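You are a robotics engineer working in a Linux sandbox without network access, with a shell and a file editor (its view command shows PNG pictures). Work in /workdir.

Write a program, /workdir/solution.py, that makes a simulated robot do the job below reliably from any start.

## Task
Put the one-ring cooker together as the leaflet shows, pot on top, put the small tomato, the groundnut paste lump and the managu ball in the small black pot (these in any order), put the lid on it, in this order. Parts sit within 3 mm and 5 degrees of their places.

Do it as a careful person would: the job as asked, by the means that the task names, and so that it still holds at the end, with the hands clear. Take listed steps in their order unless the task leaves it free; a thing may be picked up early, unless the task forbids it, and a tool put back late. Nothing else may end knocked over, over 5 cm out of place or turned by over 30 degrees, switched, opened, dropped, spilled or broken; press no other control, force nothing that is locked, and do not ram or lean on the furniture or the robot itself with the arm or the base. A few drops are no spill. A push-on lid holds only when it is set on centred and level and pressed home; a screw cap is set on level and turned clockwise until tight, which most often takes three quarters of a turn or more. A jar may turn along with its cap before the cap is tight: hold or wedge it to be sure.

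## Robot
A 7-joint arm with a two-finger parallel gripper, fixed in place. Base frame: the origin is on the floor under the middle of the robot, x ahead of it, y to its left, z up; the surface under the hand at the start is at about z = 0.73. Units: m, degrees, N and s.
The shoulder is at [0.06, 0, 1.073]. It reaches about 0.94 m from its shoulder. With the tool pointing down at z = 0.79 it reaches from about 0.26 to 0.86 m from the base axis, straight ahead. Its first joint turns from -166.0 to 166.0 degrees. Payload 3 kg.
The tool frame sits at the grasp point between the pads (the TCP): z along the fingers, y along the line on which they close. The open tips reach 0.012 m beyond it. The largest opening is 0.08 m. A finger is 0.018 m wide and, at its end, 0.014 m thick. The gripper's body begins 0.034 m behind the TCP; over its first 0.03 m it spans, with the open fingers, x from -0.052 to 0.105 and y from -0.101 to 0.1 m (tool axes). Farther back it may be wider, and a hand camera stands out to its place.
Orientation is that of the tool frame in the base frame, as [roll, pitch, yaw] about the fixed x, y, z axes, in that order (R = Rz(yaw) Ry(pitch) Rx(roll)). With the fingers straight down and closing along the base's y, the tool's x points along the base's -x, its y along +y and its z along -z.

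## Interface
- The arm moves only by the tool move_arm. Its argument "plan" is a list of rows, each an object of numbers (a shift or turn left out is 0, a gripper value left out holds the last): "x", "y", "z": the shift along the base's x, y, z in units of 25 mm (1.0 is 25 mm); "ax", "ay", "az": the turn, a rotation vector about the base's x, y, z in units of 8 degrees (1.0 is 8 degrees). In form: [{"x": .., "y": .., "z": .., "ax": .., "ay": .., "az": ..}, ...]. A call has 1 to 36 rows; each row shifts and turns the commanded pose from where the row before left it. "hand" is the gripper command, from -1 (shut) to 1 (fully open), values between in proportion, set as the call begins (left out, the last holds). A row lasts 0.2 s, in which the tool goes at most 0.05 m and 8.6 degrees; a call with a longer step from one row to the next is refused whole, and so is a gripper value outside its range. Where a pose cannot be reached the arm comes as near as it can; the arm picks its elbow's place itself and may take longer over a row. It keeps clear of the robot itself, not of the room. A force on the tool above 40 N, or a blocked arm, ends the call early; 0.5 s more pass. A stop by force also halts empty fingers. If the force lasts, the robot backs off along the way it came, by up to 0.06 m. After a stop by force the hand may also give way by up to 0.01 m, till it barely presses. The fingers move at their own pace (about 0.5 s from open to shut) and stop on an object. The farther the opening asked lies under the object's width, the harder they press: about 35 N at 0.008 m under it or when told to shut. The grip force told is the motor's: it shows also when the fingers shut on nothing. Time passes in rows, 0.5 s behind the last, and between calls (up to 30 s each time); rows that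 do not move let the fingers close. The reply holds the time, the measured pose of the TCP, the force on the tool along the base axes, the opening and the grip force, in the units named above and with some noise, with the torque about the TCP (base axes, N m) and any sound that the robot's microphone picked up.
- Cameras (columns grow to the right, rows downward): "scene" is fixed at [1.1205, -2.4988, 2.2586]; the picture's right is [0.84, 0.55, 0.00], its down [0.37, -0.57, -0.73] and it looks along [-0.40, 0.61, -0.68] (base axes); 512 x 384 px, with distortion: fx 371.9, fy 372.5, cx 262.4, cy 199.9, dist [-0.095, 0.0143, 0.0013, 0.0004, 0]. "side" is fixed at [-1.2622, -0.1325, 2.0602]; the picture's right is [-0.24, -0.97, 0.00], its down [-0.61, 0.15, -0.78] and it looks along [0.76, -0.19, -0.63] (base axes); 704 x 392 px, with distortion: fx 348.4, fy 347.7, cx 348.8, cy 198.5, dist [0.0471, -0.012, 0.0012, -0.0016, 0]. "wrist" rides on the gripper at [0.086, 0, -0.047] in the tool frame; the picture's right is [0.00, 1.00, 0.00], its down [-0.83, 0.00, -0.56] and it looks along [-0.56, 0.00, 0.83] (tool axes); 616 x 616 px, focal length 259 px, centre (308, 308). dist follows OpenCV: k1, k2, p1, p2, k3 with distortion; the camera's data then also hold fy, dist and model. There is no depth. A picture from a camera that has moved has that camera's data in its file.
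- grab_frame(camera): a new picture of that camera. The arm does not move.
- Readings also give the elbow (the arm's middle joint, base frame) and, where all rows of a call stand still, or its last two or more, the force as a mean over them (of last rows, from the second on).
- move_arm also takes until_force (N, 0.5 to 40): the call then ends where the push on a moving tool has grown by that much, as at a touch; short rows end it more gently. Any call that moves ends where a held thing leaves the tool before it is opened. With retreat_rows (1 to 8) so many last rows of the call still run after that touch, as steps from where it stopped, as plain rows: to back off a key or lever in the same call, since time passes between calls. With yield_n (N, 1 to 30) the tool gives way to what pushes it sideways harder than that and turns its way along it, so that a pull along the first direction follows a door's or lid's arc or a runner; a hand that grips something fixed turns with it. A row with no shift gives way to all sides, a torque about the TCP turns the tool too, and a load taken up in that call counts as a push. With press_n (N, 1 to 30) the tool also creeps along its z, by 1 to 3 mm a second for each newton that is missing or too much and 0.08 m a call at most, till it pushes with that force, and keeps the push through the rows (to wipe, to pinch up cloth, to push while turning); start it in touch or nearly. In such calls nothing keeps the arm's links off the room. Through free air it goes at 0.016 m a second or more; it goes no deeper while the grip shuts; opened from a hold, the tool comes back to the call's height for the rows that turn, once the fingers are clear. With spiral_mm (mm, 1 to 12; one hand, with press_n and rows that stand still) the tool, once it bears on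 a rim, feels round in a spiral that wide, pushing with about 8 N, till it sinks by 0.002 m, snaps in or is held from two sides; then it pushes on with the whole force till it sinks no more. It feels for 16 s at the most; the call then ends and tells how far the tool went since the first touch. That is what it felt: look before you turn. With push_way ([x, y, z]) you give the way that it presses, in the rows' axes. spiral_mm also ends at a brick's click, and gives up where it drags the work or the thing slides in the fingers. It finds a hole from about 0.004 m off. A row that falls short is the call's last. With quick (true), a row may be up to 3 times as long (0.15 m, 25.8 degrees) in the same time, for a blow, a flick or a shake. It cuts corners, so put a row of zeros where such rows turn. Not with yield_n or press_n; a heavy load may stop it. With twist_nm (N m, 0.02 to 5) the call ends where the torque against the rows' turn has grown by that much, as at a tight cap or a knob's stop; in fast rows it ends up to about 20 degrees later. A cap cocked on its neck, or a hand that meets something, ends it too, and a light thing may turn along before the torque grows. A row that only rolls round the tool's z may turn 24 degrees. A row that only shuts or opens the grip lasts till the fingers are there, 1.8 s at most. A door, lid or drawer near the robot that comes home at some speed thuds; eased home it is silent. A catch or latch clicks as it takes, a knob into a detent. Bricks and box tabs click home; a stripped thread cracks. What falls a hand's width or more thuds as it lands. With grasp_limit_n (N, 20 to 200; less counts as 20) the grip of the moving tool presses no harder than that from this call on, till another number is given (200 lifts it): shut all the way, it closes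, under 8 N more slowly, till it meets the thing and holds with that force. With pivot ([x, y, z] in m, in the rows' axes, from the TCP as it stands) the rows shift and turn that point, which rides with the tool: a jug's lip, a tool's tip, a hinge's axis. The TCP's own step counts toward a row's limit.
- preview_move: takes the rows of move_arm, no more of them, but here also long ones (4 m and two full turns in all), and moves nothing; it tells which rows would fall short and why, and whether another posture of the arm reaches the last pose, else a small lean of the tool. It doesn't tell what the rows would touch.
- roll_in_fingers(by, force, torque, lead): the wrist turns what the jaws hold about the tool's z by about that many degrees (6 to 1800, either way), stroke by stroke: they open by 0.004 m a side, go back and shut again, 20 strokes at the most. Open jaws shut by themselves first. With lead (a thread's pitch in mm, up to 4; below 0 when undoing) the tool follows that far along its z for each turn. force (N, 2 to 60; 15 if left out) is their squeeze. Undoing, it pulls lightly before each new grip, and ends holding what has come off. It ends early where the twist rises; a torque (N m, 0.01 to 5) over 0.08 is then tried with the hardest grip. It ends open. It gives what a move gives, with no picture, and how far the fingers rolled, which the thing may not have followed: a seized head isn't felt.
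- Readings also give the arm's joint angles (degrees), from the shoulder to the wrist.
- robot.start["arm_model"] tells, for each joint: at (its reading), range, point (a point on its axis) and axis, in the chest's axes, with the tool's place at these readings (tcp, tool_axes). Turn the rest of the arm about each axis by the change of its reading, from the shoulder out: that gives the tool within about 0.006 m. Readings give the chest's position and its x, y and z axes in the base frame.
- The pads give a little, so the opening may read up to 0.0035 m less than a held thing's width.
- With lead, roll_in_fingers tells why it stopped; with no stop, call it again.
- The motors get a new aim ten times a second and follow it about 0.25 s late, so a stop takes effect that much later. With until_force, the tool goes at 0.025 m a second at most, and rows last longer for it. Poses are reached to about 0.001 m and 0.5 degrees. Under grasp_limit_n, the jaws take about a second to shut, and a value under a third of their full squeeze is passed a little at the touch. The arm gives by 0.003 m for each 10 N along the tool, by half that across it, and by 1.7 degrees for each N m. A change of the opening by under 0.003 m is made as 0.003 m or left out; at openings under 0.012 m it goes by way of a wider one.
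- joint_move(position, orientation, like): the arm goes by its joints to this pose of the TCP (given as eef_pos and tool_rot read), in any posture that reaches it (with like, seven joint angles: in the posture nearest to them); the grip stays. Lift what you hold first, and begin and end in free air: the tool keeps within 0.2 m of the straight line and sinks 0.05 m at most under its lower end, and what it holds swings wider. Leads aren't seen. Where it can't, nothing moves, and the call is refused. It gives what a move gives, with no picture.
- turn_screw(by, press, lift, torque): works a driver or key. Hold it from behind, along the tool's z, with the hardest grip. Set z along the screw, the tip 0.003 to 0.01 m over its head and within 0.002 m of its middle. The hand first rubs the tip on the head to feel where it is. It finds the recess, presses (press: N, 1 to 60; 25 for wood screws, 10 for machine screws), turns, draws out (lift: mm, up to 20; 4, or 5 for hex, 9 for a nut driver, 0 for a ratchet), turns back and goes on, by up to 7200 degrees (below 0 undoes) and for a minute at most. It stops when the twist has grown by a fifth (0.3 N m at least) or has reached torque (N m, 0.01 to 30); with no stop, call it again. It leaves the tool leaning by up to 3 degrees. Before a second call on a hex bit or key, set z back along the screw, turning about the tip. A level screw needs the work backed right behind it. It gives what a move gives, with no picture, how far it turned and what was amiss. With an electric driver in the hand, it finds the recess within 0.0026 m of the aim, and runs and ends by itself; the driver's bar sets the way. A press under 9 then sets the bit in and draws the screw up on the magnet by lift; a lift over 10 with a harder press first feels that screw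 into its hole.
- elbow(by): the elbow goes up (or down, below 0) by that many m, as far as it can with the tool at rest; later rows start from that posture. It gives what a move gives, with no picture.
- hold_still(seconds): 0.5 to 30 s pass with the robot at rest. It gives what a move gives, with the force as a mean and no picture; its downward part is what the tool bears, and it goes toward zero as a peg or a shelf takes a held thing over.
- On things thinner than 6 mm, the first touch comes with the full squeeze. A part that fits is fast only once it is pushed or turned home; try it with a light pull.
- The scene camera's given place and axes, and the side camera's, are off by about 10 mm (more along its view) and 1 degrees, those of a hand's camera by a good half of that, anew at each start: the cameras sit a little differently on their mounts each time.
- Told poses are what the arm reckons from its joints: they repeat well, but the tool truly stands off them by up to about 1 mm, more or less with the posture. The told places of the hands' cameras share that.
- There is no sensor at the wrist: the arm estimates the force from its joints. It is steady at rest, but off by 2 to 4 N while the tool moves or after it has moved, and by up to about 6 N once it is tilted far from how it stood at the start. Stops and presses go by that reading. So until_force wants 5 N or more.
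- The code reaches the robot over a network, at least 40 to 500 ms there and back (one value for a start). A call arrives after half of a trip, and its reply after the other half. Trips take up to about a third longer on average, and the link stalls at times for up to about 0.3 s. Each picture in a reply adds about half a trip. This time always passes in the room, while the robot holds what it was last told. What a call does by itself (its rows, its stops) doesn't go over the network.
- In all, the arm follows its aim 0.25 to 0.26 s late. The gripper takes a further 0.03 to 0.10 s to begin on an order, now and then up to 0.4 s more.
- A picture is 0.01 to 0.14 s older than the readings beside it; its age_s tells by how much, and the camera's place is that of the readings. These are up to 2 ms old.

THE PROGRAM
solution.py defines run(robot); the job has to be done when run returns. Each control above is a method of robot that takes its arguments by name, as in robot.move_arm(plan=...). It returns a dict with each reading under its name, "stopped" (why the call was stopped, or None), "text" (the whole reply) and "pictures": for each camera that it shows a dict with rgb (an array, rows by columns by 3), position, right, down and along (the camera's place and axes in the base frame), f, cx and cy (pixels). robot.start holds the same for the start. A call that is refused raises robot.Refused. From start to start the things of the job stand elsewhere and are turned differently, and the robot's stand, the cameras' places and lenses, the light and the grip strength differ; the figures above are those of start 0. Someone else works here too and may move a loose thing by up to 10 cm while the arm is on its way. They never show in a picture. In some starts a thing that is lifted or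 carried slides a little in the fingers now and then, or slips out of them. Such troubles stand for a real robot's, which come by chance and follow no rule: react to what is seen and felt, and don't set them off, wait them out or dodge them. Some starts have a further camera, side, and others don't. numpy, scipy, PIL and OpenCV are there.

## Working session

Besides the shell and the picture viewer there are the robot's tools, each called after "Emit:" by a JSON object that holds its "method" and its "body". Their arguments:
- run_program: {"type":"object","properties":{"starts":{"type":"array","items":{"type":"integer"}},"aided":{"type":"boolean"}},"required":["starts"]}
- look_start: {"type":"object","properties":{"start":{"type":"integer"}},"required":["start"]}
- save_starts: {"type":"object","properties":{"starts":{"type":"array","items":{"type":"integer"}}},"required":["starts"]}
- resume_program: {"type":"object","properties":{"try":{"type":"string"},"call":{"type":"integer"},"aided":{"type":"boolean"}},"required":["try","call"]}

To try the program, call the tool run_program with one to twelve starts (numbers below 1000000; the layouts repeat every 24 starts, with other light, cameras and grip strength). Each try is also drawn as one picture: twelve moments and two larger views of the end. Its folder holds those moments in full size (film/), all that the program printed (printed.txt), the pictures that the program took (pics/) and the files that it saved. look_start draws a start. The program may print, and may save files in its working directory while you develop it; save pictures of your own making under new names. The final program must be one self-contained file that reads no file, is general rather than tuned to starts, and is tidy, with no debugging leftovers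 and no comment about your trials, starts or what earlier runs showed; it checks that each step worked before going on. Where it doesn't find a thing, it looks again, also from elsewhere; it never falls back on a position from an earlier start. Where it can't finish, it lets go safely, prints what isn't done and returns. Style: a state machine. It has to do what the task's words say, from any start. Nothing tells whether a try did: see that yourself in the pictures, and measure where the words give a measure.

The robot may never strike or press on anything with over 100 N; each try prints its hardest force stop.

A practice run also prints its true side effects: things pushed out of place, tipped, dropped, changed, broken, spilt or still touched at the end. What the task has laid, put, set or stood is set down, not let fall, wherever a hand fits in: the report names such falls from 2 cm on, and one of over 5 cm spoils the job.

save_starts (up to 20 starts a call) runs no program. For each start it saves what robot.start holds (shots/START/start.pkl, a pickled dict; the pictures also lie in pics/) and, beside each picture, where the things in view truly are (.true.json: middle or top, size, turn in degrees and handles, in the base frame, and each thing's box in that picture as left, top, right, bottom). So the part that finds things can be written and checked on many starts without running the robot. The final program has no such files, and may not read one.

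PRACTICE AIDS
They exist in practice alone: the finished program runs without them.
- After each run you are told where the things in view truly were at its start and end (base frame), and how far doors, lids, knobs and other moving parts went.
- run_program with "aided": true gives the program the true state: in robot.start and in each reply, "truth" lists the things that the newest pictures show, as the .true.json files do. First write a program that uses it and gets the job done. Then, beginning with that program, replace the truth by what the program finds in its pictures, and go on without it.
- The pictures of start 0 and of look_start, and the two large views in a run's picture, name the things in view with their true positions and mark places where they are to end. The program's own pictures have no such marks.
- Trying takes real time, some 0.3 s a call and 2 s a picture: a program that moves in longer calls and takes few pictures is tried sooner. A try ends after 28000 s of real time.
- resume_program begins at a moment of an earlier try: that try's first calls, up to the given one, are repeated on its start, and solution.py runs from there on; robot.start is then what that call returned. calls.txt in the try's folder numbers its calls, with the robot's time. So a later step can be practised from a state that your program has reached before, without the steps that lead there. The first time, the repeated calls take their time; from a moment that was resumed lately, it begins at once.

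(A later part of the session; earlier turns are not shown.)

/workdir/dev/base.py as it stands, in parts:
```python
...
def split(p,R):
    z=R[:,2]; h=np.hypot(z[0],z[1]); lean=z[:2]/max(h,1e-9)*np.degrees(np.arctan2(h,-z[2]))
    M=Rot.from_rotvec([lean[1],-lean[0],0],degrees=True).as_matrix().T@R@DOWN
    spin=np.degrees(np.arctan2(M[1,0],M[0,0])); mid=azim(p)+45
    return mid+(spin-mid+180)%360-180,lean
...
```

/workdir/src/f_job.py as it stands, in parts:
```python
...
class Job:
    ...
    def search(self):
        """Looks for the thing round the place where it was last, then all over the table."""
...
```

```bash
cd /workdir && cat src/c_vision.py; cat dev/harness.py dev/build.py
```

```text
# ------------------------------------------------------------------ pictures

def fingers(opening):
    """The two fingers as point clouds in the tool frame."""
    y = opening / 2
    one = np.vstack([box((-0.009, 0.009), (y, y + 0.012), (-0.01, 0.011)),
                     box((-0.011, 0.011), (y + 0.004, y + 0.026), (-0.04, -0.034))])
    return [one, one * [1, -1, 1]]


def camera_pose(picture):
    u, _, v = np.linalg.svd(np.array([picture[k] for k in ('right', 'down', 'along')]).T)
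    return Pose(np.array(picture['position'], float), u @ v)


class Lens:
    """What all pictures share: the camera's true pose in its told frame, and the table's colour."""

    def __init__(self):
        self.mount = Pose(np.zeros(3))
        self.calibrated = False
        self.table = None


class View:
    """One picture of the wrist camera."""

    def __init__(self, picture, tool, opening, lens):
        self.told = camera_pose(picture)
        self.tool, self.opening, self.lens, self.f = tool, opening, lens, picture['f']
        self.centre = np.array([picture['cx'], picture['cy']]) - 0.5
        self.rgb = np.asarray(picture['rgb'], np.float32)
        self.mask_hand()

    @property
    def camera(self):
        return self.told @ self.lens.mount

    def project(self, points):
        q = self.camera.inverse()(points)
        return np.where(q[..., 2:] > 0.01, q[..., :2] / np.maximum(q[..., 2:], 0.01) * self.f + self.centre, -1e4)

    def mask_hand(self):
        hand = np.zeros(self.rgb.shape[:2], np.uint8)
        for part in (*fingers(self.opening), box((-0.03, 0.022), (-0.1, 0.1), (-0.036, -0.035))):
            cv2.fillConvexPoly(hand, cv2.convexHull(np.int32(self.project(self.tool(part)))), 1)
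        size = 11 if self.lens.calibrated else 55
        self.clear = 1 - np.float32(cv2.dilate(hand, np.ones((size, size), np.uint8)))

    @cached_property
    def colour(self):
        r, g, b = cv2.split(np.log(cv2.GaussianBlur(self.rgb, (0, 0), 0.7) + 4))
        return np.dstack([g - r, b - g, g])

    @cached_property
    def paints(self):
        """For every pixel, how likely each paint is."""
        colour = self.colour - np.float32(self.lens.table)
        odds = {paint: (1 + np.square((colour - np.float32(mean)) / np.float32(spread)).sum(2) / 8) ** -5
                for paint, (mean, spread) in PAINTS.items()}
        total = sum(odds.values()) + 0.004
        return {paint: value / total for paint, value in odds.items()}


def sample(image, pixels, method=cv2.INTER_LINEAR):
    """The image at a grid of pixels; 0 outside it."""
    return cv2.remap(image, np.float32(pixels), None, method)


def hidden(eye, points, pose, faces, margin=0.0015):
    """Which points a convex solid covers as seen from the eye."""
    into = pose.inverse()
    start = into(eye)
    outside = faces[:, :3] @ start + faces[:, 3] - margin
    rate = (into(points) - start) @ faces[:, :3].T
    when = -outside / np.where(abs(rate) < 1e-9, 1e-9, rate)
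    return np.where(rate < 0, when, 0).max(1) < np.where(rate >= 0, when, 1).min(1).clip(max=1)


def through_mouth(eye, points, pot):
    """Which points inside the pot show through its mouth."""
    start, ends = pot.inverse()(eye), pot.inverse()(points)
    crossing = start + (ends - start) * (POT_HEIGHT - start[2]) / (ends[:, 2:] - start[2])
    return np.hypot(*crossing[:, :2].T) < POT_MOUTH - 0.003


def in_pot(pose, pot):
    return gap(pose.p, pot.p) < 0.065 and pot.p[2] - 0.01 < pose.p[2] < pot.p[2] + 0.045


def outline(view, cloud, swell):
    """Points along a convex cloud's outline, with their pixels and outward normals."""
    corners = view.project(cloud)
    if corners.min() <= -1e4:
        return np.zeros((0, 3)), np.zeros((0, 2)), np.zeros((0, 2))
    first = cv2.convexHull(np.float32(corners), returnPoints=False)[:, 0]
    second = np.roll(first, -1)
    sides = corners[second] - corners[first]
    lengths = np.linalg.norm(sides, axis=1)
    ends = np.cumsum(lengths)
    walk = np.arange(1, ends[-1], np.clip(0.002 * view.f / np.linalg.norm(cloud - view.camera.p, axis=1).min(), 2.5, 6))
    k = np.searchsorted(ends, walk)
    share = ((ends[k] - walk) / lengths[k])[:, None]
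    points = cloud[first[k]] * share + cloud[second[k]] * (1 - share)
    outward = np.cross(cloud[second[k]] - cloud[first[k]], points - view.camera.p)
    points += swell * outward / np.linalg.norm(outward, axis=1, keepdims=True)
    return points, view.project(points), sides[k, ::-1] * [1, -1] / lengths[k, None]


def find_edges(view, pixels, normals, contrast, span):
    """How far along each normal, within `span` pixels, the edge lies (nan where there is none)."""
    steps = np.arange(-np.ceil(span) - 2.5, np.ceil(span) + 2.6, 0.5)
    across = pixels[:, None] + steps[None, :, None] * normals[:, None]
    sideways = normals[:, None, ::-1] * [1, -1]
    colours = np.mean([sample(view.rgb, across + k * sideways, cv2.INTER_CUBIC) for k in (-1, 0, 1)], axis=0)
    profile = colours @ np.float32(contrast / np.linalg.norm(contrast))
    drop = (profile[:, :-8] + profile[:, 2:-6] - profile[:, 6:-2] - profile[:, 8:]) / 2
    before, slope, after = (profile[:, k:k - 8] - profile[:, k + 2:k - 6] for k in (2, 3, 4))
    peaks, steps = (slope >= before) & (slope >= after) & (slope > 2) & (drop > 6), steps[4:-4]
    best = (peaks * np.sqrt(abs(slope)) / (1 + (steps / span) ** 2)).argmax(1)
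    a, b, c = (values[np.arange(len(best)), best] for values in (before, slope, after))
    return np.where(peaks.any(1), steps[best] + 0.25 * (a - c) / np.minimum(a - 2 * b + c, -1e-6), np.nan)


def trace(view, kind, poses, reach):
    """Pairs the visible outline of a thing with edges in the picture, up to `reach` away.

    Returns the outline's points, pixel normals, edge offsets and the pixels per metre there.
    """
    pose, eye, found = poses[kind], view.camera.p, [np.zeros((0, 7))]
    for edge, apart in zip(kind.edges, kind.apart):
        points, pixels, normals = outline(view, pose(edge.cloud), edge.swell)
        if not len(points):
            continue
        seen = (sample(view.clear, pixels[None])[0] > 0.99) & (abs(pixels - view.centre) < view.centre - 6).all(1)
        seen &= pose.inverse()(points)[:, 2] < edge.below
        for other, there in poses.items():
            rays = points - eye
            miss = np.linalg.norm(np.cross(rays, there.p - eye), axis=1) / np.linalg.norm(rays, axis=1)
            for k, faces in enumerate(other.faces):
                near = seen & (miss < np.hypot(other.radius, other.height) + 0.002)
                if near.any() and (other is not kind or apart[k]):
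                    inside = other is POT and kind in FOODS and in_pot(pose, there)
                    seen[near] = through_mouth(eye, points[near], there) if inside else ~hidden(eye, points[near], there, faces)
        if seen.sum() > 3:
            points, pixels, normals = points[seen], pixels[seen], normals[seen]
            scale = view.f / ((points - eye) @ view.camera.R[:, 2])
            span = np.clip(max(reach, 3 * kind.roughness) * np.median(scale), 1.5, 30)
            offsets = find_edges(view, pixels, normals, edge.contrast, span)
            found.append(np.c_[points, normals, offsets, scale])
    found = np.vstack(found)
    return found[:, :3], found[:, 3:5], found[:, 5], found[:, 6]


NO_TURN = (1e-3, 1e-3, 1e-3)


@dataclass
class Leeway:
    """How far a pose may be off, along and about the axes of `about` (the thing's own if left out)."""
    shifts: tuple = (0.01, 0.01, 1e-5)
    turns: tuple = NO_TURN
    about: Pose = None

    @property
    def stiffness(self):
        return np.array([*self.shifts, *np.radians(self.turns)]) ** -2.0


def resting(kind):
    return Leeway(turns=(1e-3, 1e-3, 5 if kind.period else 1e-3))


def askew(kind):
    return Leeway((0.01, 0.01, 0.01), (10, 10, 5 if kind.period else 1e-3))


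def agreement(views, kind, poses):
    """The share of a thing's visible outline that lies on an edge, and how many points were tried."""
    traces = [trace(view, kind, poses, 0.001) for view in views]
    hits = np.concatenate([abs(offsets) < 2 * np.hypot(0.4, kind.roughness * scale) for _, _, offsets, scale in traces])
    return hits.sum() / max(len(hits), 25), len(hits)


def paint_share(views, kind, pose):
    """How much of the thing's main paint shows where it is taken to be."""
    paint, height, region = kind.marks[0]
    patch = Sheet((0, 0), kind.radius, 0.002).xy.reshape(-1, 2)
    patch = patch[region(*patch.T)]
    points, amount, shown = pose(np.c_[patch, np.full(len(patch), height)]), 0, 1e-6
    for view in views:
        pixels = view.project(points)[None]
        amount += (sample(view.paints[paint], pixels) * sample(view.clear, pixels)).sum()
        shown += sample(view.clear, pixels).sum()
    return amount / shown


def fit(views, poses, free, reach, calibrate=False):
    """The poses after the things in `free` (kind: leeway) are moved until their outlines lie on the edges.

    `reach` is how far off they may be. With `calibrate`, the camera's mount is fitted as well.
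    """
    poses, lens = dict(poses), views[0].lens
    frames = {kind: leeway.about or poses[kind] for kind, leeway in free.items()}
    mount = Leeway((0.01,) * 3, (1,) * 3) if calibrate else Leeway((1e-7,) * 3)
    stiffness = np.concatenate([leeway.stiffness for leeway in (*free.values(), mount)])
    total = np.zeros(len(stiffness))
    for span in (reach, reach, reach / 2, max(reach / 4, 0.001), 0.001, 0.001):
        table = []
        for (n, kind), view in product(enumerate(free), views):
            points, normals, offsets, scale = trace(view, kind, poses, span)
            q = view.camera.inverse()(points)
            slope = np.c_[normals, -(normals * q[:, :2]).sum(1) / q[:, 2]] * scale[:, None]
            pull = slope @ view.camera.R.T @ frames[kind].R
            rows = np.zeros((len(points), len(total)))
            rows[:, 6 * n:6 * n + 6] = np.c_[pull, np.cross(frames[kind].inverse()(points), pull)]
            rows[:, -6:] = -np.c_[slope, np.cross(q, slope)]
            table.append(np.c_[rows, offsets, np.hypot(0.4, kind.roughness * scale), span * scale / 4])
        table = np.vstack(table)
        table = table[np.isfinite(table[:, -3])]
        rows, (offsets, noise, spread) = table[:, :-3], table[:, -3:].T
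        step = np.zeros(len(total))
        for soften in (3, 2, 1, 1, 1):
            misfit = (offsets - rows @ step) / np.maximum(noise, soften * spread)
            weighted = rows.T * 0.2 / (noise * (1 + misfit ** 2)) ** 2
            step = np.linalg.solve(weighted @ rows + np.diag(stiffness), weighted @ offsets - stiffness * total)
        total += step
        changes = [Pose(change[:3], turn(np.degrees(change[3:]))) for change in step.reshape(-1, 6)]
        for kind, change in zip(free, changes):
            poses[kind] = frames[kind] @ change @ frames[kind].inverse() @ poses[kind]
            frames[kind] = frames[kind] @ change
        if calibrate:
            lens.mount = lens.mount @ changes[-1]
    return poses


def best_fit(views, poses, kind, guesses):
    """Fits a thing from each guess (pose, leeway, reach, doubt): the share of its outline and the pose of the best."""
    found = []
    for pose, leeway, reach, doubt in guesses:
        fitted = fit(views, poses | {kind: pose}, {kind: leeway}, reach)
        if reach > 0.006:
            fitted = fit(views, fitted, {kind: leeway}, 0.003)
        share = agreement(views, kind, fitted)[0]
        found.append((share - doubt, share, fitted[kind]))
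    return max(found, key=lambda option: option[0])[1:]


def by_its_teeth(view, crown):
    """The crown's pose, turned about its axis so that its x lies in a gap between two teeth."""
    angles = np.linspace(0, 2 * np.pi, 480, endpoint=False)
    pixels = view.project(crown(ring(0.0283, CROWN.height, len(angles))))[None]
    light = sample(view.rgb[..., 2], pixels)[0]
    ripple = (light - np.roll(light, 10)) * sample(view.clear, pixels)[0]
    teeth = np.degrees(np.angle(ripple @ np.exp(24j * angles))) / 24
    return crown @ level(np.zeros(3), wrap(teeth + 7.5, 15))


class Sheet:
    """A square grid over the table."""

    def __init__(self, centre, half, cell):
        self.cell, self.size = cell, 2 * int(half / cell) + 1
        self.corner = np.array(centre[:2]) - self.size // 2 * cell
        self.xy = self.corner + cell * np.indices((self.size, self.size)).transpose(1, 2, 0)

    def index(self, points):
        return np.clip(np.rint((points[..., :2] - self.corner) / self.cell).astype(int), 0, self.size - 1)

    def pixels(self, view, z):
        return view.project(np.dstack([self.xy, np.full(self.xy.shape[:2], z)]))

    def painted(self, views, paints, z):
        """How likely one of the paints is at the height z of each cell, and whether the cell was seen."""
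        amount = weight = 0
        for view in views:
            pixels = self.pixels(view, z)
            rise = view.camera.p[2] - z
            steepness = rise / np.hypot(np.linalg.norm(self.xy - view.camera.p[:2], axis=2), rise)
            trust = sample(view.clear, pixels) * steepness ** 4 * (steepness > 0.4)
            amount = amount + trust * sample(sum(view.paints[paint] for paint in paints), pixels)
            weight = weight + trust
        return np.float32(amount / np.maximum(weight, 1e-6)), np.float32(weight > 1e-3)


def spot(views, kind, near, within, rest, ground):
    """The places that look most like the thing resting at a height on some ground: [(likeness, pose)]."""
    cell = 0.004 if kind.period else 0.003
    sheet, patch = Sheet(near, within + kind.radius + 0.025, cell), Sheet((0, 0), kind.radius + 0.025, cell)
    layers = [sheet.painted(views, ground if paint == 'ground' else [paint], rest + z) for paint, z, _ in kind.marks]
    yaws = np.arange(0, kind.period or 1, 4)
    scores = np.ones((len(yaws), sheet.size, sheet.size))
    for score, yaw in zip(scores, yaws):
        x, y = (patch.xy @ turn(yaw * UP)[:2, :2]).transpose(2, 0, 1)
        for (amount, seen), (_, _, region) in zip(layers, kind.marks):
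            stencil = np.float32(region(x, y) / region(x, y).sum())
            hit, shown = (cv2.filter2D(a, -1, stencil, borderType=cv2.BORDER_CONSTANT) for a in (amount * seen, seen))
            score *= hit / np.maximum(shown, 0.6)
    best, found = scores.max(0) * (np.linalg.norm(sheet.xy - near[:2], axis=2) < within), []
    for _ in range(3):
        at = np.unravel_index(best.argmax(), best.shape)
        found.append((best[at], level([*sheet.xy[at], rest], yaws[scores[:, at[0], at[1]].argmax()])))
        best[np.linalg.norm(sheet.xy - sheet.xy[at], axis=2) < 0.045] = 0
    return found


def has_bore(views, kind, pose):
    """Whether a disc has a dark hole in its middle, as the mill's burrs have."""
    top, depths = pose([0, 0, kind.height]), []
    patch = Sheet(top, 0.012, 0.001)
    middle = np.linalg.norm(patch.xy - top[:2], axis=2) < 0.007
    for view in views:
        pixels, ray = patch.pixels(view, top[2]), view.camera.p - top
        if sample(view.clear, pixels).min() > 0.99 and ray[2] > 0.7 * np.linalg.norm(ray):
            light = sample(view.colour[..., 2], pixels)
            depths.append(np.median(light[~middle]) - light[middle].min())
    return bool(depths) and np.median(depths) > 0.3


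def table_colour(views):
    """The colour of the table top: what is green beside the hand's grey. None if too little of it shows."""
    colours = np.vstack([view.colour[::4, ::4].reshape(-1, 3) for view in views])
    grey = np.median(np.vstack([view.colour[-40:-10, 100:-100].reshape(-1, 3) for view in views]), axis=0)
    tint = colours - grey
    green = colours[(tint[:, 0] > 0.11) & (tint[:, 1] < 0) & (tint[:, 2] > -1.3)]
    return np.median(green, axis=0) if len(green) > 1500 else None



# ================================================================== development harness
import sys, pickle, time, traceback
_NAMES={'one-ring cooker':COOKER,'burner crown':CROWN,'little burner cap':CAP,'square pan support':SUPPORT,'small black pot':POT,'steel pot lid':LID,'small tomato':TOMATO,'groundnut paste lump':PASTE,'managu ball':MANAGU}
class _Spy:
    def __init__(s,robot):
        s.r=robot; s.start=robot.start; s.Refused=robot.Refused; s.n=0; s.rec=[]; s.truth={}; s.keep(robot.start,'start',{})
    def keep(s,r,name,kw):
        d={k:v for k,v in r.items() if k not in('pictures','arm_model')}
        d['pictures']={c:{k:v for k,v in p.items() if k!='rgb'} for c,p in (r.get('pictures') or {}).items()}
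        s.rec.append((name,d))
        s.fresh=set()
        for t in (r.get('truth') or []) if d['pictures'] else []:
            if t['name'] in _NAMES and 'centre' in t: s.truth[_NAMES[t['name']]]=t; s.fresh.add(_NAMES[t['name']])
    def __getattr__(s,name):
        def call(**kw):
            r=getattr(s.r,name)(**kw); s.n+=1; s.keep(r,name,kw)
            if name=='grab_frame': print(f'  #{s.n} PIC')
            else:
                t=Pose(np.array(r['eef_pos']),Rotation.from_euler('xyz',r['tool_rot'],degrees=True).as_matrix()); c=course(t)
                print(f"  #{s.n} {r['time_s']}s n{len(kw.get('plan',[]))}",{k:round(v,3) for k,v in kw.items() if k!='plan' and np.isscalar(v)} or '',r['eef_pos'],f"s{c[3]-c[0]:.0f} p{c[4]:.1f} r{c[5]:.1f} w{r['opening']} g{r['finger_force']} F{r['force']}",('STOP '+r['stopped'][:70]) if r['stopped'] else '', ' '.join('STOP '+l for l in r['text'].split('\n') if 'leant' in l or 'sound' in l or 'thud' in l), f"el{swivel(t,np.array(r['elbow'])):.0f}" if name=='elbow' or abs(swivel(t,np.array(r['elbow'])))>25 else '', r.get('sound') or r.get('sounds') or '')
            return r
        return call
def _p(p): return f"{np.round(p.p,4).tolist()} y{p.yaw:.1f} t{p.tilt:.1f}"
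def _err(job,k):
    t=job.arm.robot.truth.get(k)
    if t is None or k not in job.poses or k not in job.arm.robot.fresh: return ''
    p=job.poses[k]; c=p([-0.002 if k is COOKER else 0,0,k.height/2 if k is not COOKER else 0.039])
    return f"err{np.round((c-t['centre'])*1000,1).tolist()} dy{wrap(p.yaw-t['yaw'],k.period or 15):.1f} tt{t['tilt']}"
def _ag(v,k,j): return '%.2f/%d'%agreement(v,k,j.poses)+' c%.2f'%paint_share(v,k,j.poses[k])
def _wrap(name,after):
    f=getattr(Job,name)
    def g(self,*a,**kw):
        t=time.process_time(); r=f(self,*a,**kw); after(self,a,r,time.process_time()-t); return r
    setattr(Job,name,g)
def _state(name):
    def after(j,a,r,t):
        print(f"== {name} {j.kind.name if j.kind else ''} -> {r.name} cpu{t:.1f}")
        if name=='survey':
            pickle.dump((j.lens.mount.p,j.lens.mount.R,j.lens.table,j.arm.bias,{k.name:(p.p,p.R) for k,p in j.poses.items()},np.packbits(j.clutter.filled),j.clutter.seen,j.workplace()),open('survey.pkl','wb'))
            print('bias',np.round(j.arm.bias*1000,2),np.round((j.arm.mount.p-CAMERA)*1000,2))
            print('mount',np.round(j.lens.mount.p*1000,2),np.round(Rotation.from_matrix(j.lens.mount.R).as_rotvec(degrees=True),2))
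            j.arm.robot.fresh=set(j.arm.robot.truth)
            for k,p in j.poses.items(): print('   ',k.name,_p(p),_err(j,k))
    _wrap(name,after)
for _s in State:
    if _s is not State.END: _state(_s.name.lower())
_wrap('track',lambda j,a,r,t:print('   track',a[1].name,r,_p(j.poses[a[1]]),_ag(a[0],a[1],j),_err(j,a[1])))
_wrap('locate',lambda j,a,r,t:print('   locate',a[1].name,r,*((_p(j.poses[a[1]]),_ag(a[0],a[1],j),_err(j,a[1])) if r else ())))
_wrap('measure',lambda j,a,r,t:[print('   measure',k.name,_p(j.poses[k]),_ag(a[0],k,j),_err(j,k)) for k in a[1]])
_wrap('still_held',lambda j,a,r,t:print('   held',r,_p(j.poses[j.kind]),'slid',np.round((j.grip.p-j.way.grip.p)*1000,1),_ag([a[0]],j.kind,j),_err(j,j.kind)))
_wrap('seated',lambda j,a,r,t:print('   seated',a[0].name,r,np.round((j.poses[a[0]].p-seat(a[0],j.poses,0).p)*1000,1),_p(j.poses[a[0]])))
_wrap('plan',lambda j,a,r,t:print('   plan',r and (np.round(course(j.poses[j.kind]@r.hand),3).tolist(),round(float(j.terrain(j.kind).cost(j.poses[j.kind]@r.hand,r.opening)),2),r.drag),f'cpu{t:.1f}'))
def run(robot):
    out=sys.stdout; sys.stdout=open('log.txt','w',buffering=1); spy=_Spy(robot); job=Job(spy)
    try: job.run()
    except Exception: traceback.print_exc(file=sys.stdout); print('CRASH',file=out)
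    pickle.dump(spy.rec,open('rec.pkl','wb')); sys.stdout=out
    print('done',len(job.done),'calls',spy.n,{f'{s.name}:{k.name if k else ""}':n for (s,k),n in job.visits.items() if n>1 and s in VISITS or s in(State.SEARCH,State.RECOVER,State.NUDGE)})
import sys,glob
src=''.join(open(f).read() for f in sorted(glob.glob('/workdir/src/?_*.py')))
open('/workdir/dev/sol.py','w').write(src)
open('/workdir/solution.py','w').write(src+('' if 'final' in sys.argv else open('/workdir/dev/harness.py').read()))
```

Emit:
{"method": "resume_program", "body": {"try": "027_start115", "call": 219}}

```text
start 115: the program ran to its end; ended at 660 s after 65 calls; force stops 0; side effects: none; picture: runs/033_start115/film.png
truly, at the start (base frame, m): burner crown middle [0.499, 0.651, 0.74], turned 138.0 degrees; little burner cap middle [0.402, 0.739, 0.737], turned -176.0 degrees; square pan support middle [0.295, 0.546, 0.753], turned -52.0 degrees; small black pot middle [0.657, 0.203, 0.769], turned -148.0 degrees; small tomato middle [0.445, 0.242, 0.757], turned -130.0 degrees; groundnut paste lump middle [0.365, 0.38, 0.755], turned 120.0 degrees; managu ball middle [0.405, 0.31, 0.758], turned 120.0 degrees; steel pot lid middle [0.817, 0.376, 0.75], turned -51.0 degrees
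truly, at the end (base frame, m): burner crown middle [0.615, 0.516, 0.802], turned -165.0 degrees; little burner cap middle [0.616, 0.516, 0.813], turned -179.0 degrees; square pan support middle [0.616, 0.516, 0.811], turned -45.0 degrees; small black pot middle [0.615, 0.516, 0.873], turned -45.0 degrees; small tomato middle [0.585, 0.506, 0.857], turned -107.0 degrees; pot top [0.615, 0.516, 0.838], turned -45.0 degrees; groundnut paste lump middle [0.364, 0.381, 0.755], turned 124.0 degrees; managu ball middle [0.643, 0.507, 0.858], turned 129.0 degrees; steel pot lid middle [0.817, 0.376, 0.75], turned -51.0 degrees; prep board middle [0.405, 0.311, 0.734], turned 120.0 degrees; one-ring cooker middle [0.614, 0.515, 0.769], turned -45.0 degrees; upper burr middle [0.177, 0.693, 0.74], turned -45.0 degrees; crank grip middle [0.258, 0.739, 0.758], turned -45.0 degrees; spindle cap middle [0.317, 0.786, 0.74], turned -45.0 degrees; spacer collar middle [0.212, 0.785, 0.745], turned -45.0 degrees
43.9/3.1!,43.9/3.0  45.4/1.9,45.4/1.5  44.3/2.9!,44.5/2.4  44.3/3.2!,44.5/2.1  44.5/2.2!,44.6/2.1  45.2/2.1!,45.2/1.9  44.6/2.3!,44.6/2.1  45.2/1.9,45.2/2.0  45.2/0.1!,45.5/2.4  42.5/3.5!,45.4/0.0  44.8/1.0!,44.8/0.8  45.2/1.0,45.2/0.9  42.5/3.5!,46.1/5.3  42.5/2.8!,44.8/0.2  42.5/2.5!,44.6/1.1  45.0/0.8!,45.0/1.0  45.2/0.8,45.2/0.5  45.2/0.0!,45.4/0.8  43.9/1.4!,43.9/1.5  45.2/0.9,45.2/0.8
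45.2/1.1! 45.2/0.5
```

Emit:
{"method": "resume_program", "body": {"try": "027_start98", "call": 203}}

```text
start 98: the program ran to its end; ended at 498 s after 65 calls; force stops 0; side effects: none; picture: runs/034_start98/film.png
truly, at the start (base frame, m): burner crown middle [0.784, 0.22, 0.74], turned 37.0 degrees; little burner cap middle [0.877, 0.307, 0.737], turned -13.0 degrees; square pan support middle [0.61, 0.265, 0.753], turned 0.0 degrees; small black pot middle [0.589, -0.257, 0.769], turned -176.0 degrees; small tomato middle [0.556, 0.122, 0.757], turned 25.0 degrees; pot top [0.589, -0.257, 0.734], turned -176.0 degrees; groundnut paste lump middle [0.571, -0.037, 0.755], turned -85.0 degrees; managu ball middle [0.563, 0.043, 0.758], turned -85.0 degrees; steel pot lid middle [0.805, -0.252, 0.75], turned -90.0 degrees; prep board middle [0.563, 0.042, 0.734], turned -85.0 degrees; one-ring cooker middle [0.748, -0.02, 0.769], turned -90.0 degrees
truly, at the end (base frame, m): burner crown middle [0.751, -0.02, 0.802], turned 60.0 degrees; little burner cap middle [0.751, -0.02, 0.813], turned -56.0 degrees; square pan support middle [0.749, -0.02, 0.811], turned 0.0 degrees; small black pot middle [0.75, -0.02, 0.873], turned -90.0 degrees; small tomato middle [0.78, -0.026, 0.857], turned 11.0 degrees; pot top [0.75, -0.02, 0.838], turned -90.0 degrees; groundnut paste lump middle [0.569, -0.038, 0.755], turned -85.0 degrees; managu ball middle [0.734, 0.007, 0.858], turned -97.0 degrees; steel pot lid middle [0.805, -0.252, 0.75], turned -90.0 degrees; prep board middle [0.563, 0.042, 0.734], turned -85.0 degrees; one-ring cooker middle [0.748, -0.02, 0.769], turned -90.0 degrees; leaflet middle [0.993, -0.012, 0.863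], turned -89.0 degrees; crank grip middle [0.655, 0.39, 0.758], turned -90.0 degrees; spindle cap middle [0.73, 0.382, 0.74], turned -90.0 degrees
43.8/2.0!,43.8/2.2  45.2/1.6,45.2/1.2  43.5/2.0!,43.5/1.7  43.8/1.8!,43.8/1.6  45.2/2.1,45.2/1.9  42.3/2.6!,38.6/12.4  45.2/0.5,45.2/0.7  45.5/0.1!,44.9/1.0  44.9/0.4!,44.9/1.1  45.2/0.6,45.2/0.5  42.3/2.1!,45.5/0.8  42.3/1.9!,40.3/19.9  44.9/1.2!,44.9/0.7  45.2/1.2!,45.2/1.0  45.2/0.5,45.2/0.7  42.0/2.1!,45.5/0.9  43.5/1.0!,43.8/0.9  44.7/0.5!,44.9/0.9  44.9/0.9!,44.9/0.2  45.2/0.8,45.2/1.2
45.2/0.7 45.2/0.8
```

```bash
cd /workdir && cat > solution.py <<'EOF'
import numpy as np
def run(robot):
    def h(w,**k): return robot.move_arm(plan=[{}]*3,hand=float(w/40-1),**k)
    def z(d,step): n=int(abs(d)/step); return robot.move_arm(plan=[{'z':d/n/25}]*n+[{},{}])
    def s(a): return f"{a['opening']*1000:.1f}/{a['finger_force']}{'!' if a['stopped'] else ''}"
    h(60,grasp_limit_n=20); o=[]
    for w in (52,51,50,49,48,47,46,45,44,43,42,0,0,0):
        h(58); o.append(f'{w}:'+s(h(w))+','+s(robot.hold_still(seconds=0.5))+','+s(robot.hold_still(seconds=1)))
    print('  '.join(o)); print(s(z(10,2)),s(robot.hold_still(seconds=20))); z(-10,2)
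    h(60)
EOF
```

```text
(no output)
```

Emit:
{"method": "resume_program", "body": {"try": "027_start115", "call": 193}}

```text
start 115: the program ran to its end; ended at 620 s after 61 calls; force stops 0; side effects: none; picture: runs/035_start115/film.png
truly, at the start (base frame, m): burner crown middle [0.499, 0.651, 0.74], turned 138.0 degrees; little burner cap middle [0.402, 0.739, 0.737], turned -176.0 degrees; square pan support middle [0.295, 0.546, 0.753], turned -52.0 degrees; small black pot middle [0.657, 0.203, 0.769], turned -148.0 degrees; small tomato middle [0.445, 0.242, 0.757], turned -130.0 degrees; groundnut paste lump middle [0.365, 0.38, 0.755], turned 120.0 degrees; managu ball middle [0.405, 0.31, 0.758], turned 120.0 degrees; steel pot lid middle [0.817, 0.376, 0.75], turned -51.0 degrees
truly, at the end (base frame, m): burner crown middle [0.615, 0.516, 0.802], turned -165.0 degrees; little burner cap middle [0.616, 0.516, 0.813], turned -179.0 degrees; square pan support middle [0.616, 0.516, 0.811], turned -45.0 degrees; small black pot middle [0.615, 0.516, 0.873], turned -45.0 degrees; small tomato middle [0.445, 0.242, 0.757], turned -131.0 degrees; pot top [0.615, 0.516, 0.838], turned -45.0 degrees; groundnut paste lump middle [0.365, 0.38, 0.755], turned 120.0 degrees; managu ball middle [0.643, 0.507, 0.858], turned 129.0 degrees; steel pot lid middle [0.817, 0.376, 0.75], turned -51.0 degrees; prep board middle [0.405, 0.311, 0.734], turned 120.0 degrees; one-ring cooker middle [0.614, 0.515, 0.769], turned -45.0 degrees
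52:51.7/0.1,51.7/0.1,51.7/0.1  51:50.6/0.1,50.6/0.0,50.6/0.1  50:49.7/0.1,49.7/0.2,49.7/0.1  49:48.6/0.1,48.6/0.1,48.6/0.0  48:47.9/0.9,47.9/0.9,47.9/1.2  47:47.3/0.1,47.3/0.4,47.3/0.4  46:46.1/2.3!,46.1/2.0,46.1/2.3  45:45.7/3.3,45.7/3.6,45.7/3.1  44:45.0/4.9,45.0/5.2,45.0/5.1  43:44.6/6.8,44.6/6.7,44.6/6.3  42:43.7/11.6,43.7/10.7,43.7/10.5  0:43.0/16.8,43.0/16.8,43.0/17.0  0:42.8/19.6,42.7/19.1,42.7/19.5  0:43.0/16.8,43.0/16.9,43.0/16.7
43.0/17.1 43.0/16.4
```

Emit:
{"method": "resume_program", "body": {"try": "027_start98", "call": 167}}

```text
start 98: the program ran to its end; ended at 458 s after 61 calls; force stops 0; side effects: mg tomato broken; picture: runs/036_start98/film.png
truly, at the start (base frame, m): burner crown middle [0.784, 0.22, 0.74], turned 37.0 degrees; little burner cap middle [0.877, 0.307, 0.737], turned -13.0 degrees; square pan support middle [0.61, 0.265, 0.753], turned 0.0 degrees; small black pot middle [0.589, -0.257, 0.769], turned -176.0 degrees; small tomato middle [0.556, 0.122, 0.757], turned 25.0 degrees; pot top [0.589, -0.257, 0.734], turned -176.0 degrees; groundnut paste lump middle [0.571, -0.037, 0.755], turned -85.0 degrees; managu ball middle [0.563, 0.043, 0.758], turned -85.0 degrees; steel pot lid middle [0.805, -0.252, 0.75], turned -90.0 degrees; prep board middle [0.563, 0.042, 0.734], turned -85.0 degrees; one-ring cooker middle [0.748, -0.02, 0.769], turned -90.0 degrees
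truly, at the end (base frame, m): burner crown middle [0.751, -0.02, 0.802], turned 60.0 degrees; little burner cap middle [0.751, -0.02, 0.813], turned -56.0 degrees; square pan support middle [0.749, -0.02, 0.811], turned 0.0 degrees; small black pot middle [0.75, -0.02, 0.873], turned -90.0 degrees; small tomato middle [0.557, 0.122, 0.757], turned 21.0 degrees; pot top [0.75, -0.02, 0.838], turned -90.0 degrees; groundnut paste lump middle [0.571, -0.037, 0.755], turned -85.0 degrees; managu ball middle [0.734, 0.007, 0.858], turned -97.0 degrees; steel pot lid middle [0.805, -0.252, 0.75], turned -90.0 degrees; prep board middle [0.564, 0.042, 0.734], turned -85.0 degrees; one-ring cooker middle [0.748, -0.02, 0.769], turned -90.0 degrees; crank grip middle [0.655, 0.39, 0.758], turned -90.0 degrees; upper burr middle [0.565, 0.415, 0.74], turned -90.0 degrees; spindle cap middle [0.73, 0.382, 0.74], turned -90.0 degrees; spacer collar middle [0.655, 0.455, 0.745], turned -90.0 degrees; mill thumb nut middle [0.73, 0.447, 0.739], turned -90.0 degrees
52:52.2/0.1,52.2/0.0,52.2/0.1  51:51.0/0.2,51.0/0.0,51.0/0.0  50:49.9/0.1,49.9/0.1,49.9/0.0  49:49.0/0.2,49.0/0.0,49.0/0.1  48:47.8/0.3,47.8/0.1,47.8/0.1  47:47.8/0.1,47.8/0.0,47.8/0.0  46:46.4/0.1,46.4/0.1,46.4/0.1  45:44.9/0.2,44.9/0.1,44.9/0.0  44:44.1/1.0,44.1/0.8,44.1/1.1  43:43.5/2.2,43.5/2.2,43.5/1.7  42:38.0/23.7!,42.0/0.8,42.0/0.6  0:38.3/17.3,38.3/17.3,38.3/17.3  0:38.0/19.4,38.0/19.0,38.0/19.2  0:38.3/20.0,38.0/20.0,38.0/19.2
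38.0/19.6 38.0/19.4
```

Emit:
{"method": "resume_program", "body": {"try": "027_start115", "call": 147}}

```text
start 115: the program ran to its end; ended at 504 s after 61 calls; force stops 0; side effects: mg greens broken; picture: runs/037_start115/film.png
truly, at the start (base frame, m): burner crown middle [0.499, 0.651, 0.74], turned 138.0 degrees; little burner cap middle [0.402, 0.739, 0.737], turned -176.0 degrees; square pan support middle [0.295, 0.546, 0.753], turned -52.0 degrees; small black pot middle [0.657, 0.203, 0.769], turned -148.0 degrees; small tomato middle [0.445, 0.242, 0.757], turned -130.0 degrees; groundnut paste lump middle [0.365, 0.38, 0.755], turned 120.0 degrees; managu ball middle [0.405, 0.31, 0.758], turned 120.0 degrees; steel pot lid middle [0.817, 0.376, 0.75], turned -51.0 degrees
truly, at the end (base frame, m): burner crown middle [0.615, 0.516, 0.802], turned -165.0 degrees; little burner cap middle [0.616, 0.516, 0.813], turned -179.0 degrees; square pan support middle [0.616, 0.516, 0.811], turned -45.0 degrees; small black pot middle [0.615, 0.516, 0.873], turned -45.0 degrees; small tomato middle [0.445, 0.242, 0.757], turned -130.0 degrees; pot top [0.615, 0.516, 0.838], turned -45.0 degrees; groundnut paste lump middle [0.365, 0.38, 0.755], turned 120.0 degrees; managu ball middle [0.406, 0.31, 0.758], turned 120.0 degrees; steel pot lid middle [0.817, 0.376, 0.75], turned -51.0 degrees; prep board middle [0.405, 0.311, 0.734], turned 120.0 degrees; one-ring cooker middle [0.614, 0.515, 0.769], turned -45.0 degrees; upper burr middle [0.177, 0.693, 0.74], turned -45.0 degrees
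52:52.6/0.1,52.6/0.0,52.6/0.1  51:50.6/0.0,50.6/0.1,50.6/0.1  50:49.7/0.1,49.7/0.1,49.7/0.0  49:49.0/1.1,49.0/1.4,49.0/1.4  48:48.6/2.7,48.6/2.2,48.6/2.0  47:43.6/24.5!,47.3/0.5,47.3/0.6  46:46.3/2.9,46.3/3.3,46.3/3.7  45:41.9/27.2!,45.4/1.8,45.4/1.0  44:44.6/3.9,44.6/3.8,44.6/3.7  43:43.9/6.1,43.9/5.5,43.9/6.0  42:43.6/9.0,43.6/9.4,43.6/8.7  0:42.5/17.6,42.5/17.6,42.5/17.5  0:42.5/17.5,42.5/17.7,42.5/17.6  0:42.5/17.2,42.5/18.1,42.5/17.9
42.5/18.2 42.5/17.7
```

Emit:
{"method": "resume_program", "body": {"try": "027_start108", "call": 139}}

```text
start 108: the program ran to its end; ended at 397 s after 61 calls; force stops 0; side effects: none; picture: runs/038_start108/film.png
truly, at the start (base frame, m): burner crown middle [0.665, -0.447, 0.74], turned -179.0 degrees; little burner cap middle [0.822, -0.42, 0.737], turned 158.0 degrees; square pan support middle [0.446, -0.191, 0.753], turned 138.0 degrees; small black pot middle [0.194, -0.592, 0.769], turned 163.0 degrees; small tomato middle [0.261, -0.271, 0.757], turned 31.0 degrees; pot top [0.194, -0.592, 0.734], turned 163.0 degrees; groundnut paste lump middle [0.292, -0.428, 0.755], turned -79.0 degrees; managu ball middle [0.277, -0.349, 0.758], turned -79.0 degrees; steel pot lid middle [0.391, -0.747, 0.75], turned -135.0 degrees; prep board middle [0.277, -0.35, 0.734], turned -79.0 degrees
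truly, at the end (base frame, m): little burner cap middle [0.516, -0.546, 0.813], turned 143.0 degrees; square pan support middle [0.516, -0.545, 0.811], turned 135.0 degrees; small black pot middle [0.517, -0.545, 0.873], turned -135.0 degrees; small tomato middle [0.261, -0.271, 0.757], turned 31.0 degrees; pot top [0.517, -0.545, 0.838], turned -135.0 degrees; groundnut paste lump middle [0.292, -0.428, 0.755], turned -79.0 degrees; managu ball middle [0.516, -0.576, 0.858], turned -49.0 degrees; steel pot lid middle [0.391, -0.747, 0.75], turned -135.0 degrees; prep board middle [0.277, -0.35, 0.734], turned -79.0 degrees; one-ring cooker middle [0.515, -0.543, 0.769], turned -135.0 degrees
52:52.2/0.1,52.2/0.1,52.2/0.0  51:51.2/0.0,51.2/0.1,51.2/0.2  50:50.3/0.0,50.3/0.1,50.3/0.0  49:49.3/0.0,49.3/0.0,49.3/0.0  48:47.8/0.8,47.8/1.1,47.8/1.0  47:47.3/1.1,47.3/1.3,47.3/0.7  46:47.0/2.0,47.0/1.8,47.0/1.8  45:46.5/3.9,46.5/3.8,46.5/3.4  44:45.7/5.9,45.7/5.3,45.7/5.9  43:45.5/6.8,45.5/6.4,45.5/6.5  42:45.2/8.4,45.2/8.2,45.2/8.0  0:44.0/15.7,44.0/15.9,44.0/16.2  0:44.0/16.8,44.0/16.9,44.0/17.4  0:44.0/16.0,44.0/16.6,44.0/17.3
44.0/17.1 44.0/16.3
```

```bash
cd /workdir/dev && cat lg.sh; cat > t_wedge.py <<'EOF'
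import sys,glob,re
for d in sorted(glob.glob(f'/workdir/runs/{sys.argv[1]}_*')):
    try: L=open(d+'/log.txt').read().split('\n')
    except: continue
    start=0
    for i,l in enumerate(L):
        if l.startswith('== '):
            if l.startswith('== grasp') and any(k in l for k in('tomato','paste','managu')):
                seg=L[start:i]; o=[]
                for s in seg:
                    m=re.search(r"\{'until_force': 14\} \[(.*?)\].* w([\d.]+) g([\d.]+) F\[(.*?)\]( STOP)?",s)
                    if m:
                        F=[float(x) for x in m[4].split(',')]; z=float(m[1].split(',')[2])
                        o.append(f"{float(m[2])*1000:.1f}/{m[3]}/F{F[2]:.0f},{(F[0]**2+F[1]**2)**.5:.0f}"+(f"!z{z*1000-760.5:.0f}" if m[5] else ''))
                print(d[-8:],l.split()[2],l.split('->')[1].split()[0],' '.join(o))
            start=i
EOF
python3 t_wedge.py 027
```

```text
#!/bin/bash
# lg.sh run:start from-pattern to-pattern [all]
d=$(printf "/workdir/runs/%03d_start%s" ${1%%:*} ${1##*:})
sed -n "/$2/,/$3/p" $d/log.txt | grep -v PIC | sed -e "s/STOP stopped in /STOP /; s/the force on the tool changed by as much as was.*/touch/; s/np.float64//; s/{'until_force': \(.\)}/uf\1/; s/{'hand': \([-0-9.]*\)}/h\1/" | if [ -n "$4" ]; then cat; else grep -v '^  #.*\]  $'; fi | cut -c1-165
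start108 managu CARRY 52.5/1.5/F4,2
start108 tomato RECOVER 47.3/0.1/F0,0!z9
start108 tomato RECOVER 47.0/0.5/F0,1!z8
start108 tomato CARRY 47.5/0.9/F2,2
start108 groundnut RECOVER 47.3/0.5/F2,1!z5
start108 groundnut CARRY 48.3/0.6/F2,1 46.7/1.1/F4,0 45.7/1.2/F3,1
start111 managu CARRY 52.1/0.6/F0,1
start111 tomato CARRY 47.2/1.1/F2,2 46.5/1.8/F2,1
start111 groundnut RECOVER 47.5/0.0/F1,0 47.2/0.0/F1,1 45.5/0.0/F2,0!z5
start111 groundnut CARRY 47.5/0.0/F0,1 45.9/0.5/F2,1 44.9/0.7/F2,1
start112 managu CARRY 52.4/1.1/F4,2 51.5/1.7/F4,2
start112 tomato CARRY 47.4/0.2/F-0,1 46.5/2.5/F3,1
start112 groundnut RECOVER 45.6/1.9/F2,1 45.9/0.1/F2,0 45.3/0.7/F1,2!z8
start112 groundnut CARRY 47.4/0.2/F0,1 46.2/0.4/F-1,1 45.6/0.9/F1,2 45.0/2.0/F3,3
start112 groundnut CARRY 47.7/0.8/F2,0
start113 managu RECOVER 51.6/0.2/F-0,2 50.9/0.1/F0,1 49.9/0.0/F2,1 49.9/0.0/F1,2 48.5/0.1/F0,1!z7
start113 managu CARRY 51.6/0.1/F0,2 51.6/0.0/F0,2 50.6/0.0/F-1,2 48.2/3.4/F4,3
start113 tomato CARRY 47.5/0.5/F0,1 45.1/3.9/F5,0
start113 groundnut CARRY 47.5/1.1/F2,3
start114 managu RECOVER 52.8/1.6/F1,2 51.3/0.1/F-1,2!z5
start114 managu CARRY 52.2/0.1/F0,1 51.3/0.0/F-1,1 50.5/0.8/F1,2 49.9/2.4/F2,1
start114 tomato CARRY 47.0/0.8/F0,2 46.7/1.2/F1,0
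start114 groundnut RECOVER 47.6/0.0/F-1,1 45.8/0.4/F-1,2!z4
start114 groundnut CARRY 47.0/0.0/F-0,1 46.1/0.1/F1,2 45.5/1.3/F1,2 44.7/1.2/F2,4
start114 groundnut CARRY 47.0/0.1/F-2,2 46.1/0.9/F-1,2 45.8/1.6/F2,2 44.1/0.5/F-0,2
start115 managu CARRY 52.6/0.0/F-1,1 51.5/0.0/F0,2 50.6/0.2/F0,0 49.5/0.2/F-1,1 48.4/2.6/F1,1
start115 tomato CARRY 47.2/2.4/F-0,0
start115 groundnut CARRY 47.9/3.8/F4,1
start116 managu CARRY 51.8/0.0/F2,0 51.1/0.2/F2,2 50.0/0.0/F0,2 49.2/0.4/F0,1 48.5/1.8/F2,1
start116 managu CARRY 52.2/0.0/F0,1 51.1/0.1/F0,0 50.0/0.0/F-1,0 49.2/0.2/F1,1 48.5/1.3/F3,2
start116 tomato CARRY 47.4/0.5/F-0,1 46.2/0.9/F2,2
start116 groundnut RECOVER 47.4/1.3/F1,2!z4
start116 groundnut CARRY 47.7/0.2/F0,1 46.2/0.9/F1,1
start117 managu CARRY 52.5/0.0/F0,2 51.4/0.1/F-1,1 48.6/7.0/F3,2
start117 tomato RECOVER 46.9/0.6/F-2,1 45.8/0.1/F-1,1 44.8/0.4/F-1,1 43.7/0.0/F-1,1 43.7/0.2/F-0,0 42.7/0.0/F-1,2 41.6/0.1/F-1,1 40.9/0.1/F-1,1 39.9/0.1/F-0,1 38.8/0.0/F-1,1
start117 tomato CARRY 47.3/1.7/F1,2
start117 groundnut CARRY 47.3/0.1/F-1,1 46.5/0.6/F1,2 45.5/0.5/F-0,2 54.2/0.0/F-1,1 43.7/1.9/F2,1
start118 managu CARRY 52.1/0.8/F3,2
start118 tomato RECOVER 47.2/0.5/F2,1 46.1/0.4/F0,0!z12
start118 tomato CARRY 47.0/0.1/F2,0 46.2/0.9/F2,1 43.7/7.0/F8,0
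start118 groundnut RECOVER 47.0/1.2/F2,2!z8
start118 groundnut CARRY 47.0/0.8/F2,0 46.3/1.4/F3,0 44.7/0.7/F3,1
start119 managu CARRY 52.5/0.8/F2,3 50.0/5.0/F7,2
start119 tomato RECOVER 47.3/1.0/F1,1 46.2/0.1/F-2,2!z8
start119 tomato RECOVER 47.3/0.1/F0,1!z10
start119 tomato CARRY 47.3/0.0/F-0,1 46.5/1.1/F-0,0
start119 groundnut CARRY 47.6/0.0/F-1,2 45.8/0.1/F0,2 45.1/0.5/F1,2
_start98 managu CARRY 52.2/0.0/F-0,1 51.3/0.0/F1,2 50.2/0.0/F1,3 49.3/0.1/F0,0 48.7/0.9/F2,1 48.1/2.7/F4,2
_start98 tomato CARRY 47.3/1.2/F1,2 46.4/1.6/F2,1
_start98 groundnut CARRY 47.0/0.8/F2,1 46.4/1.1/F3,1
```

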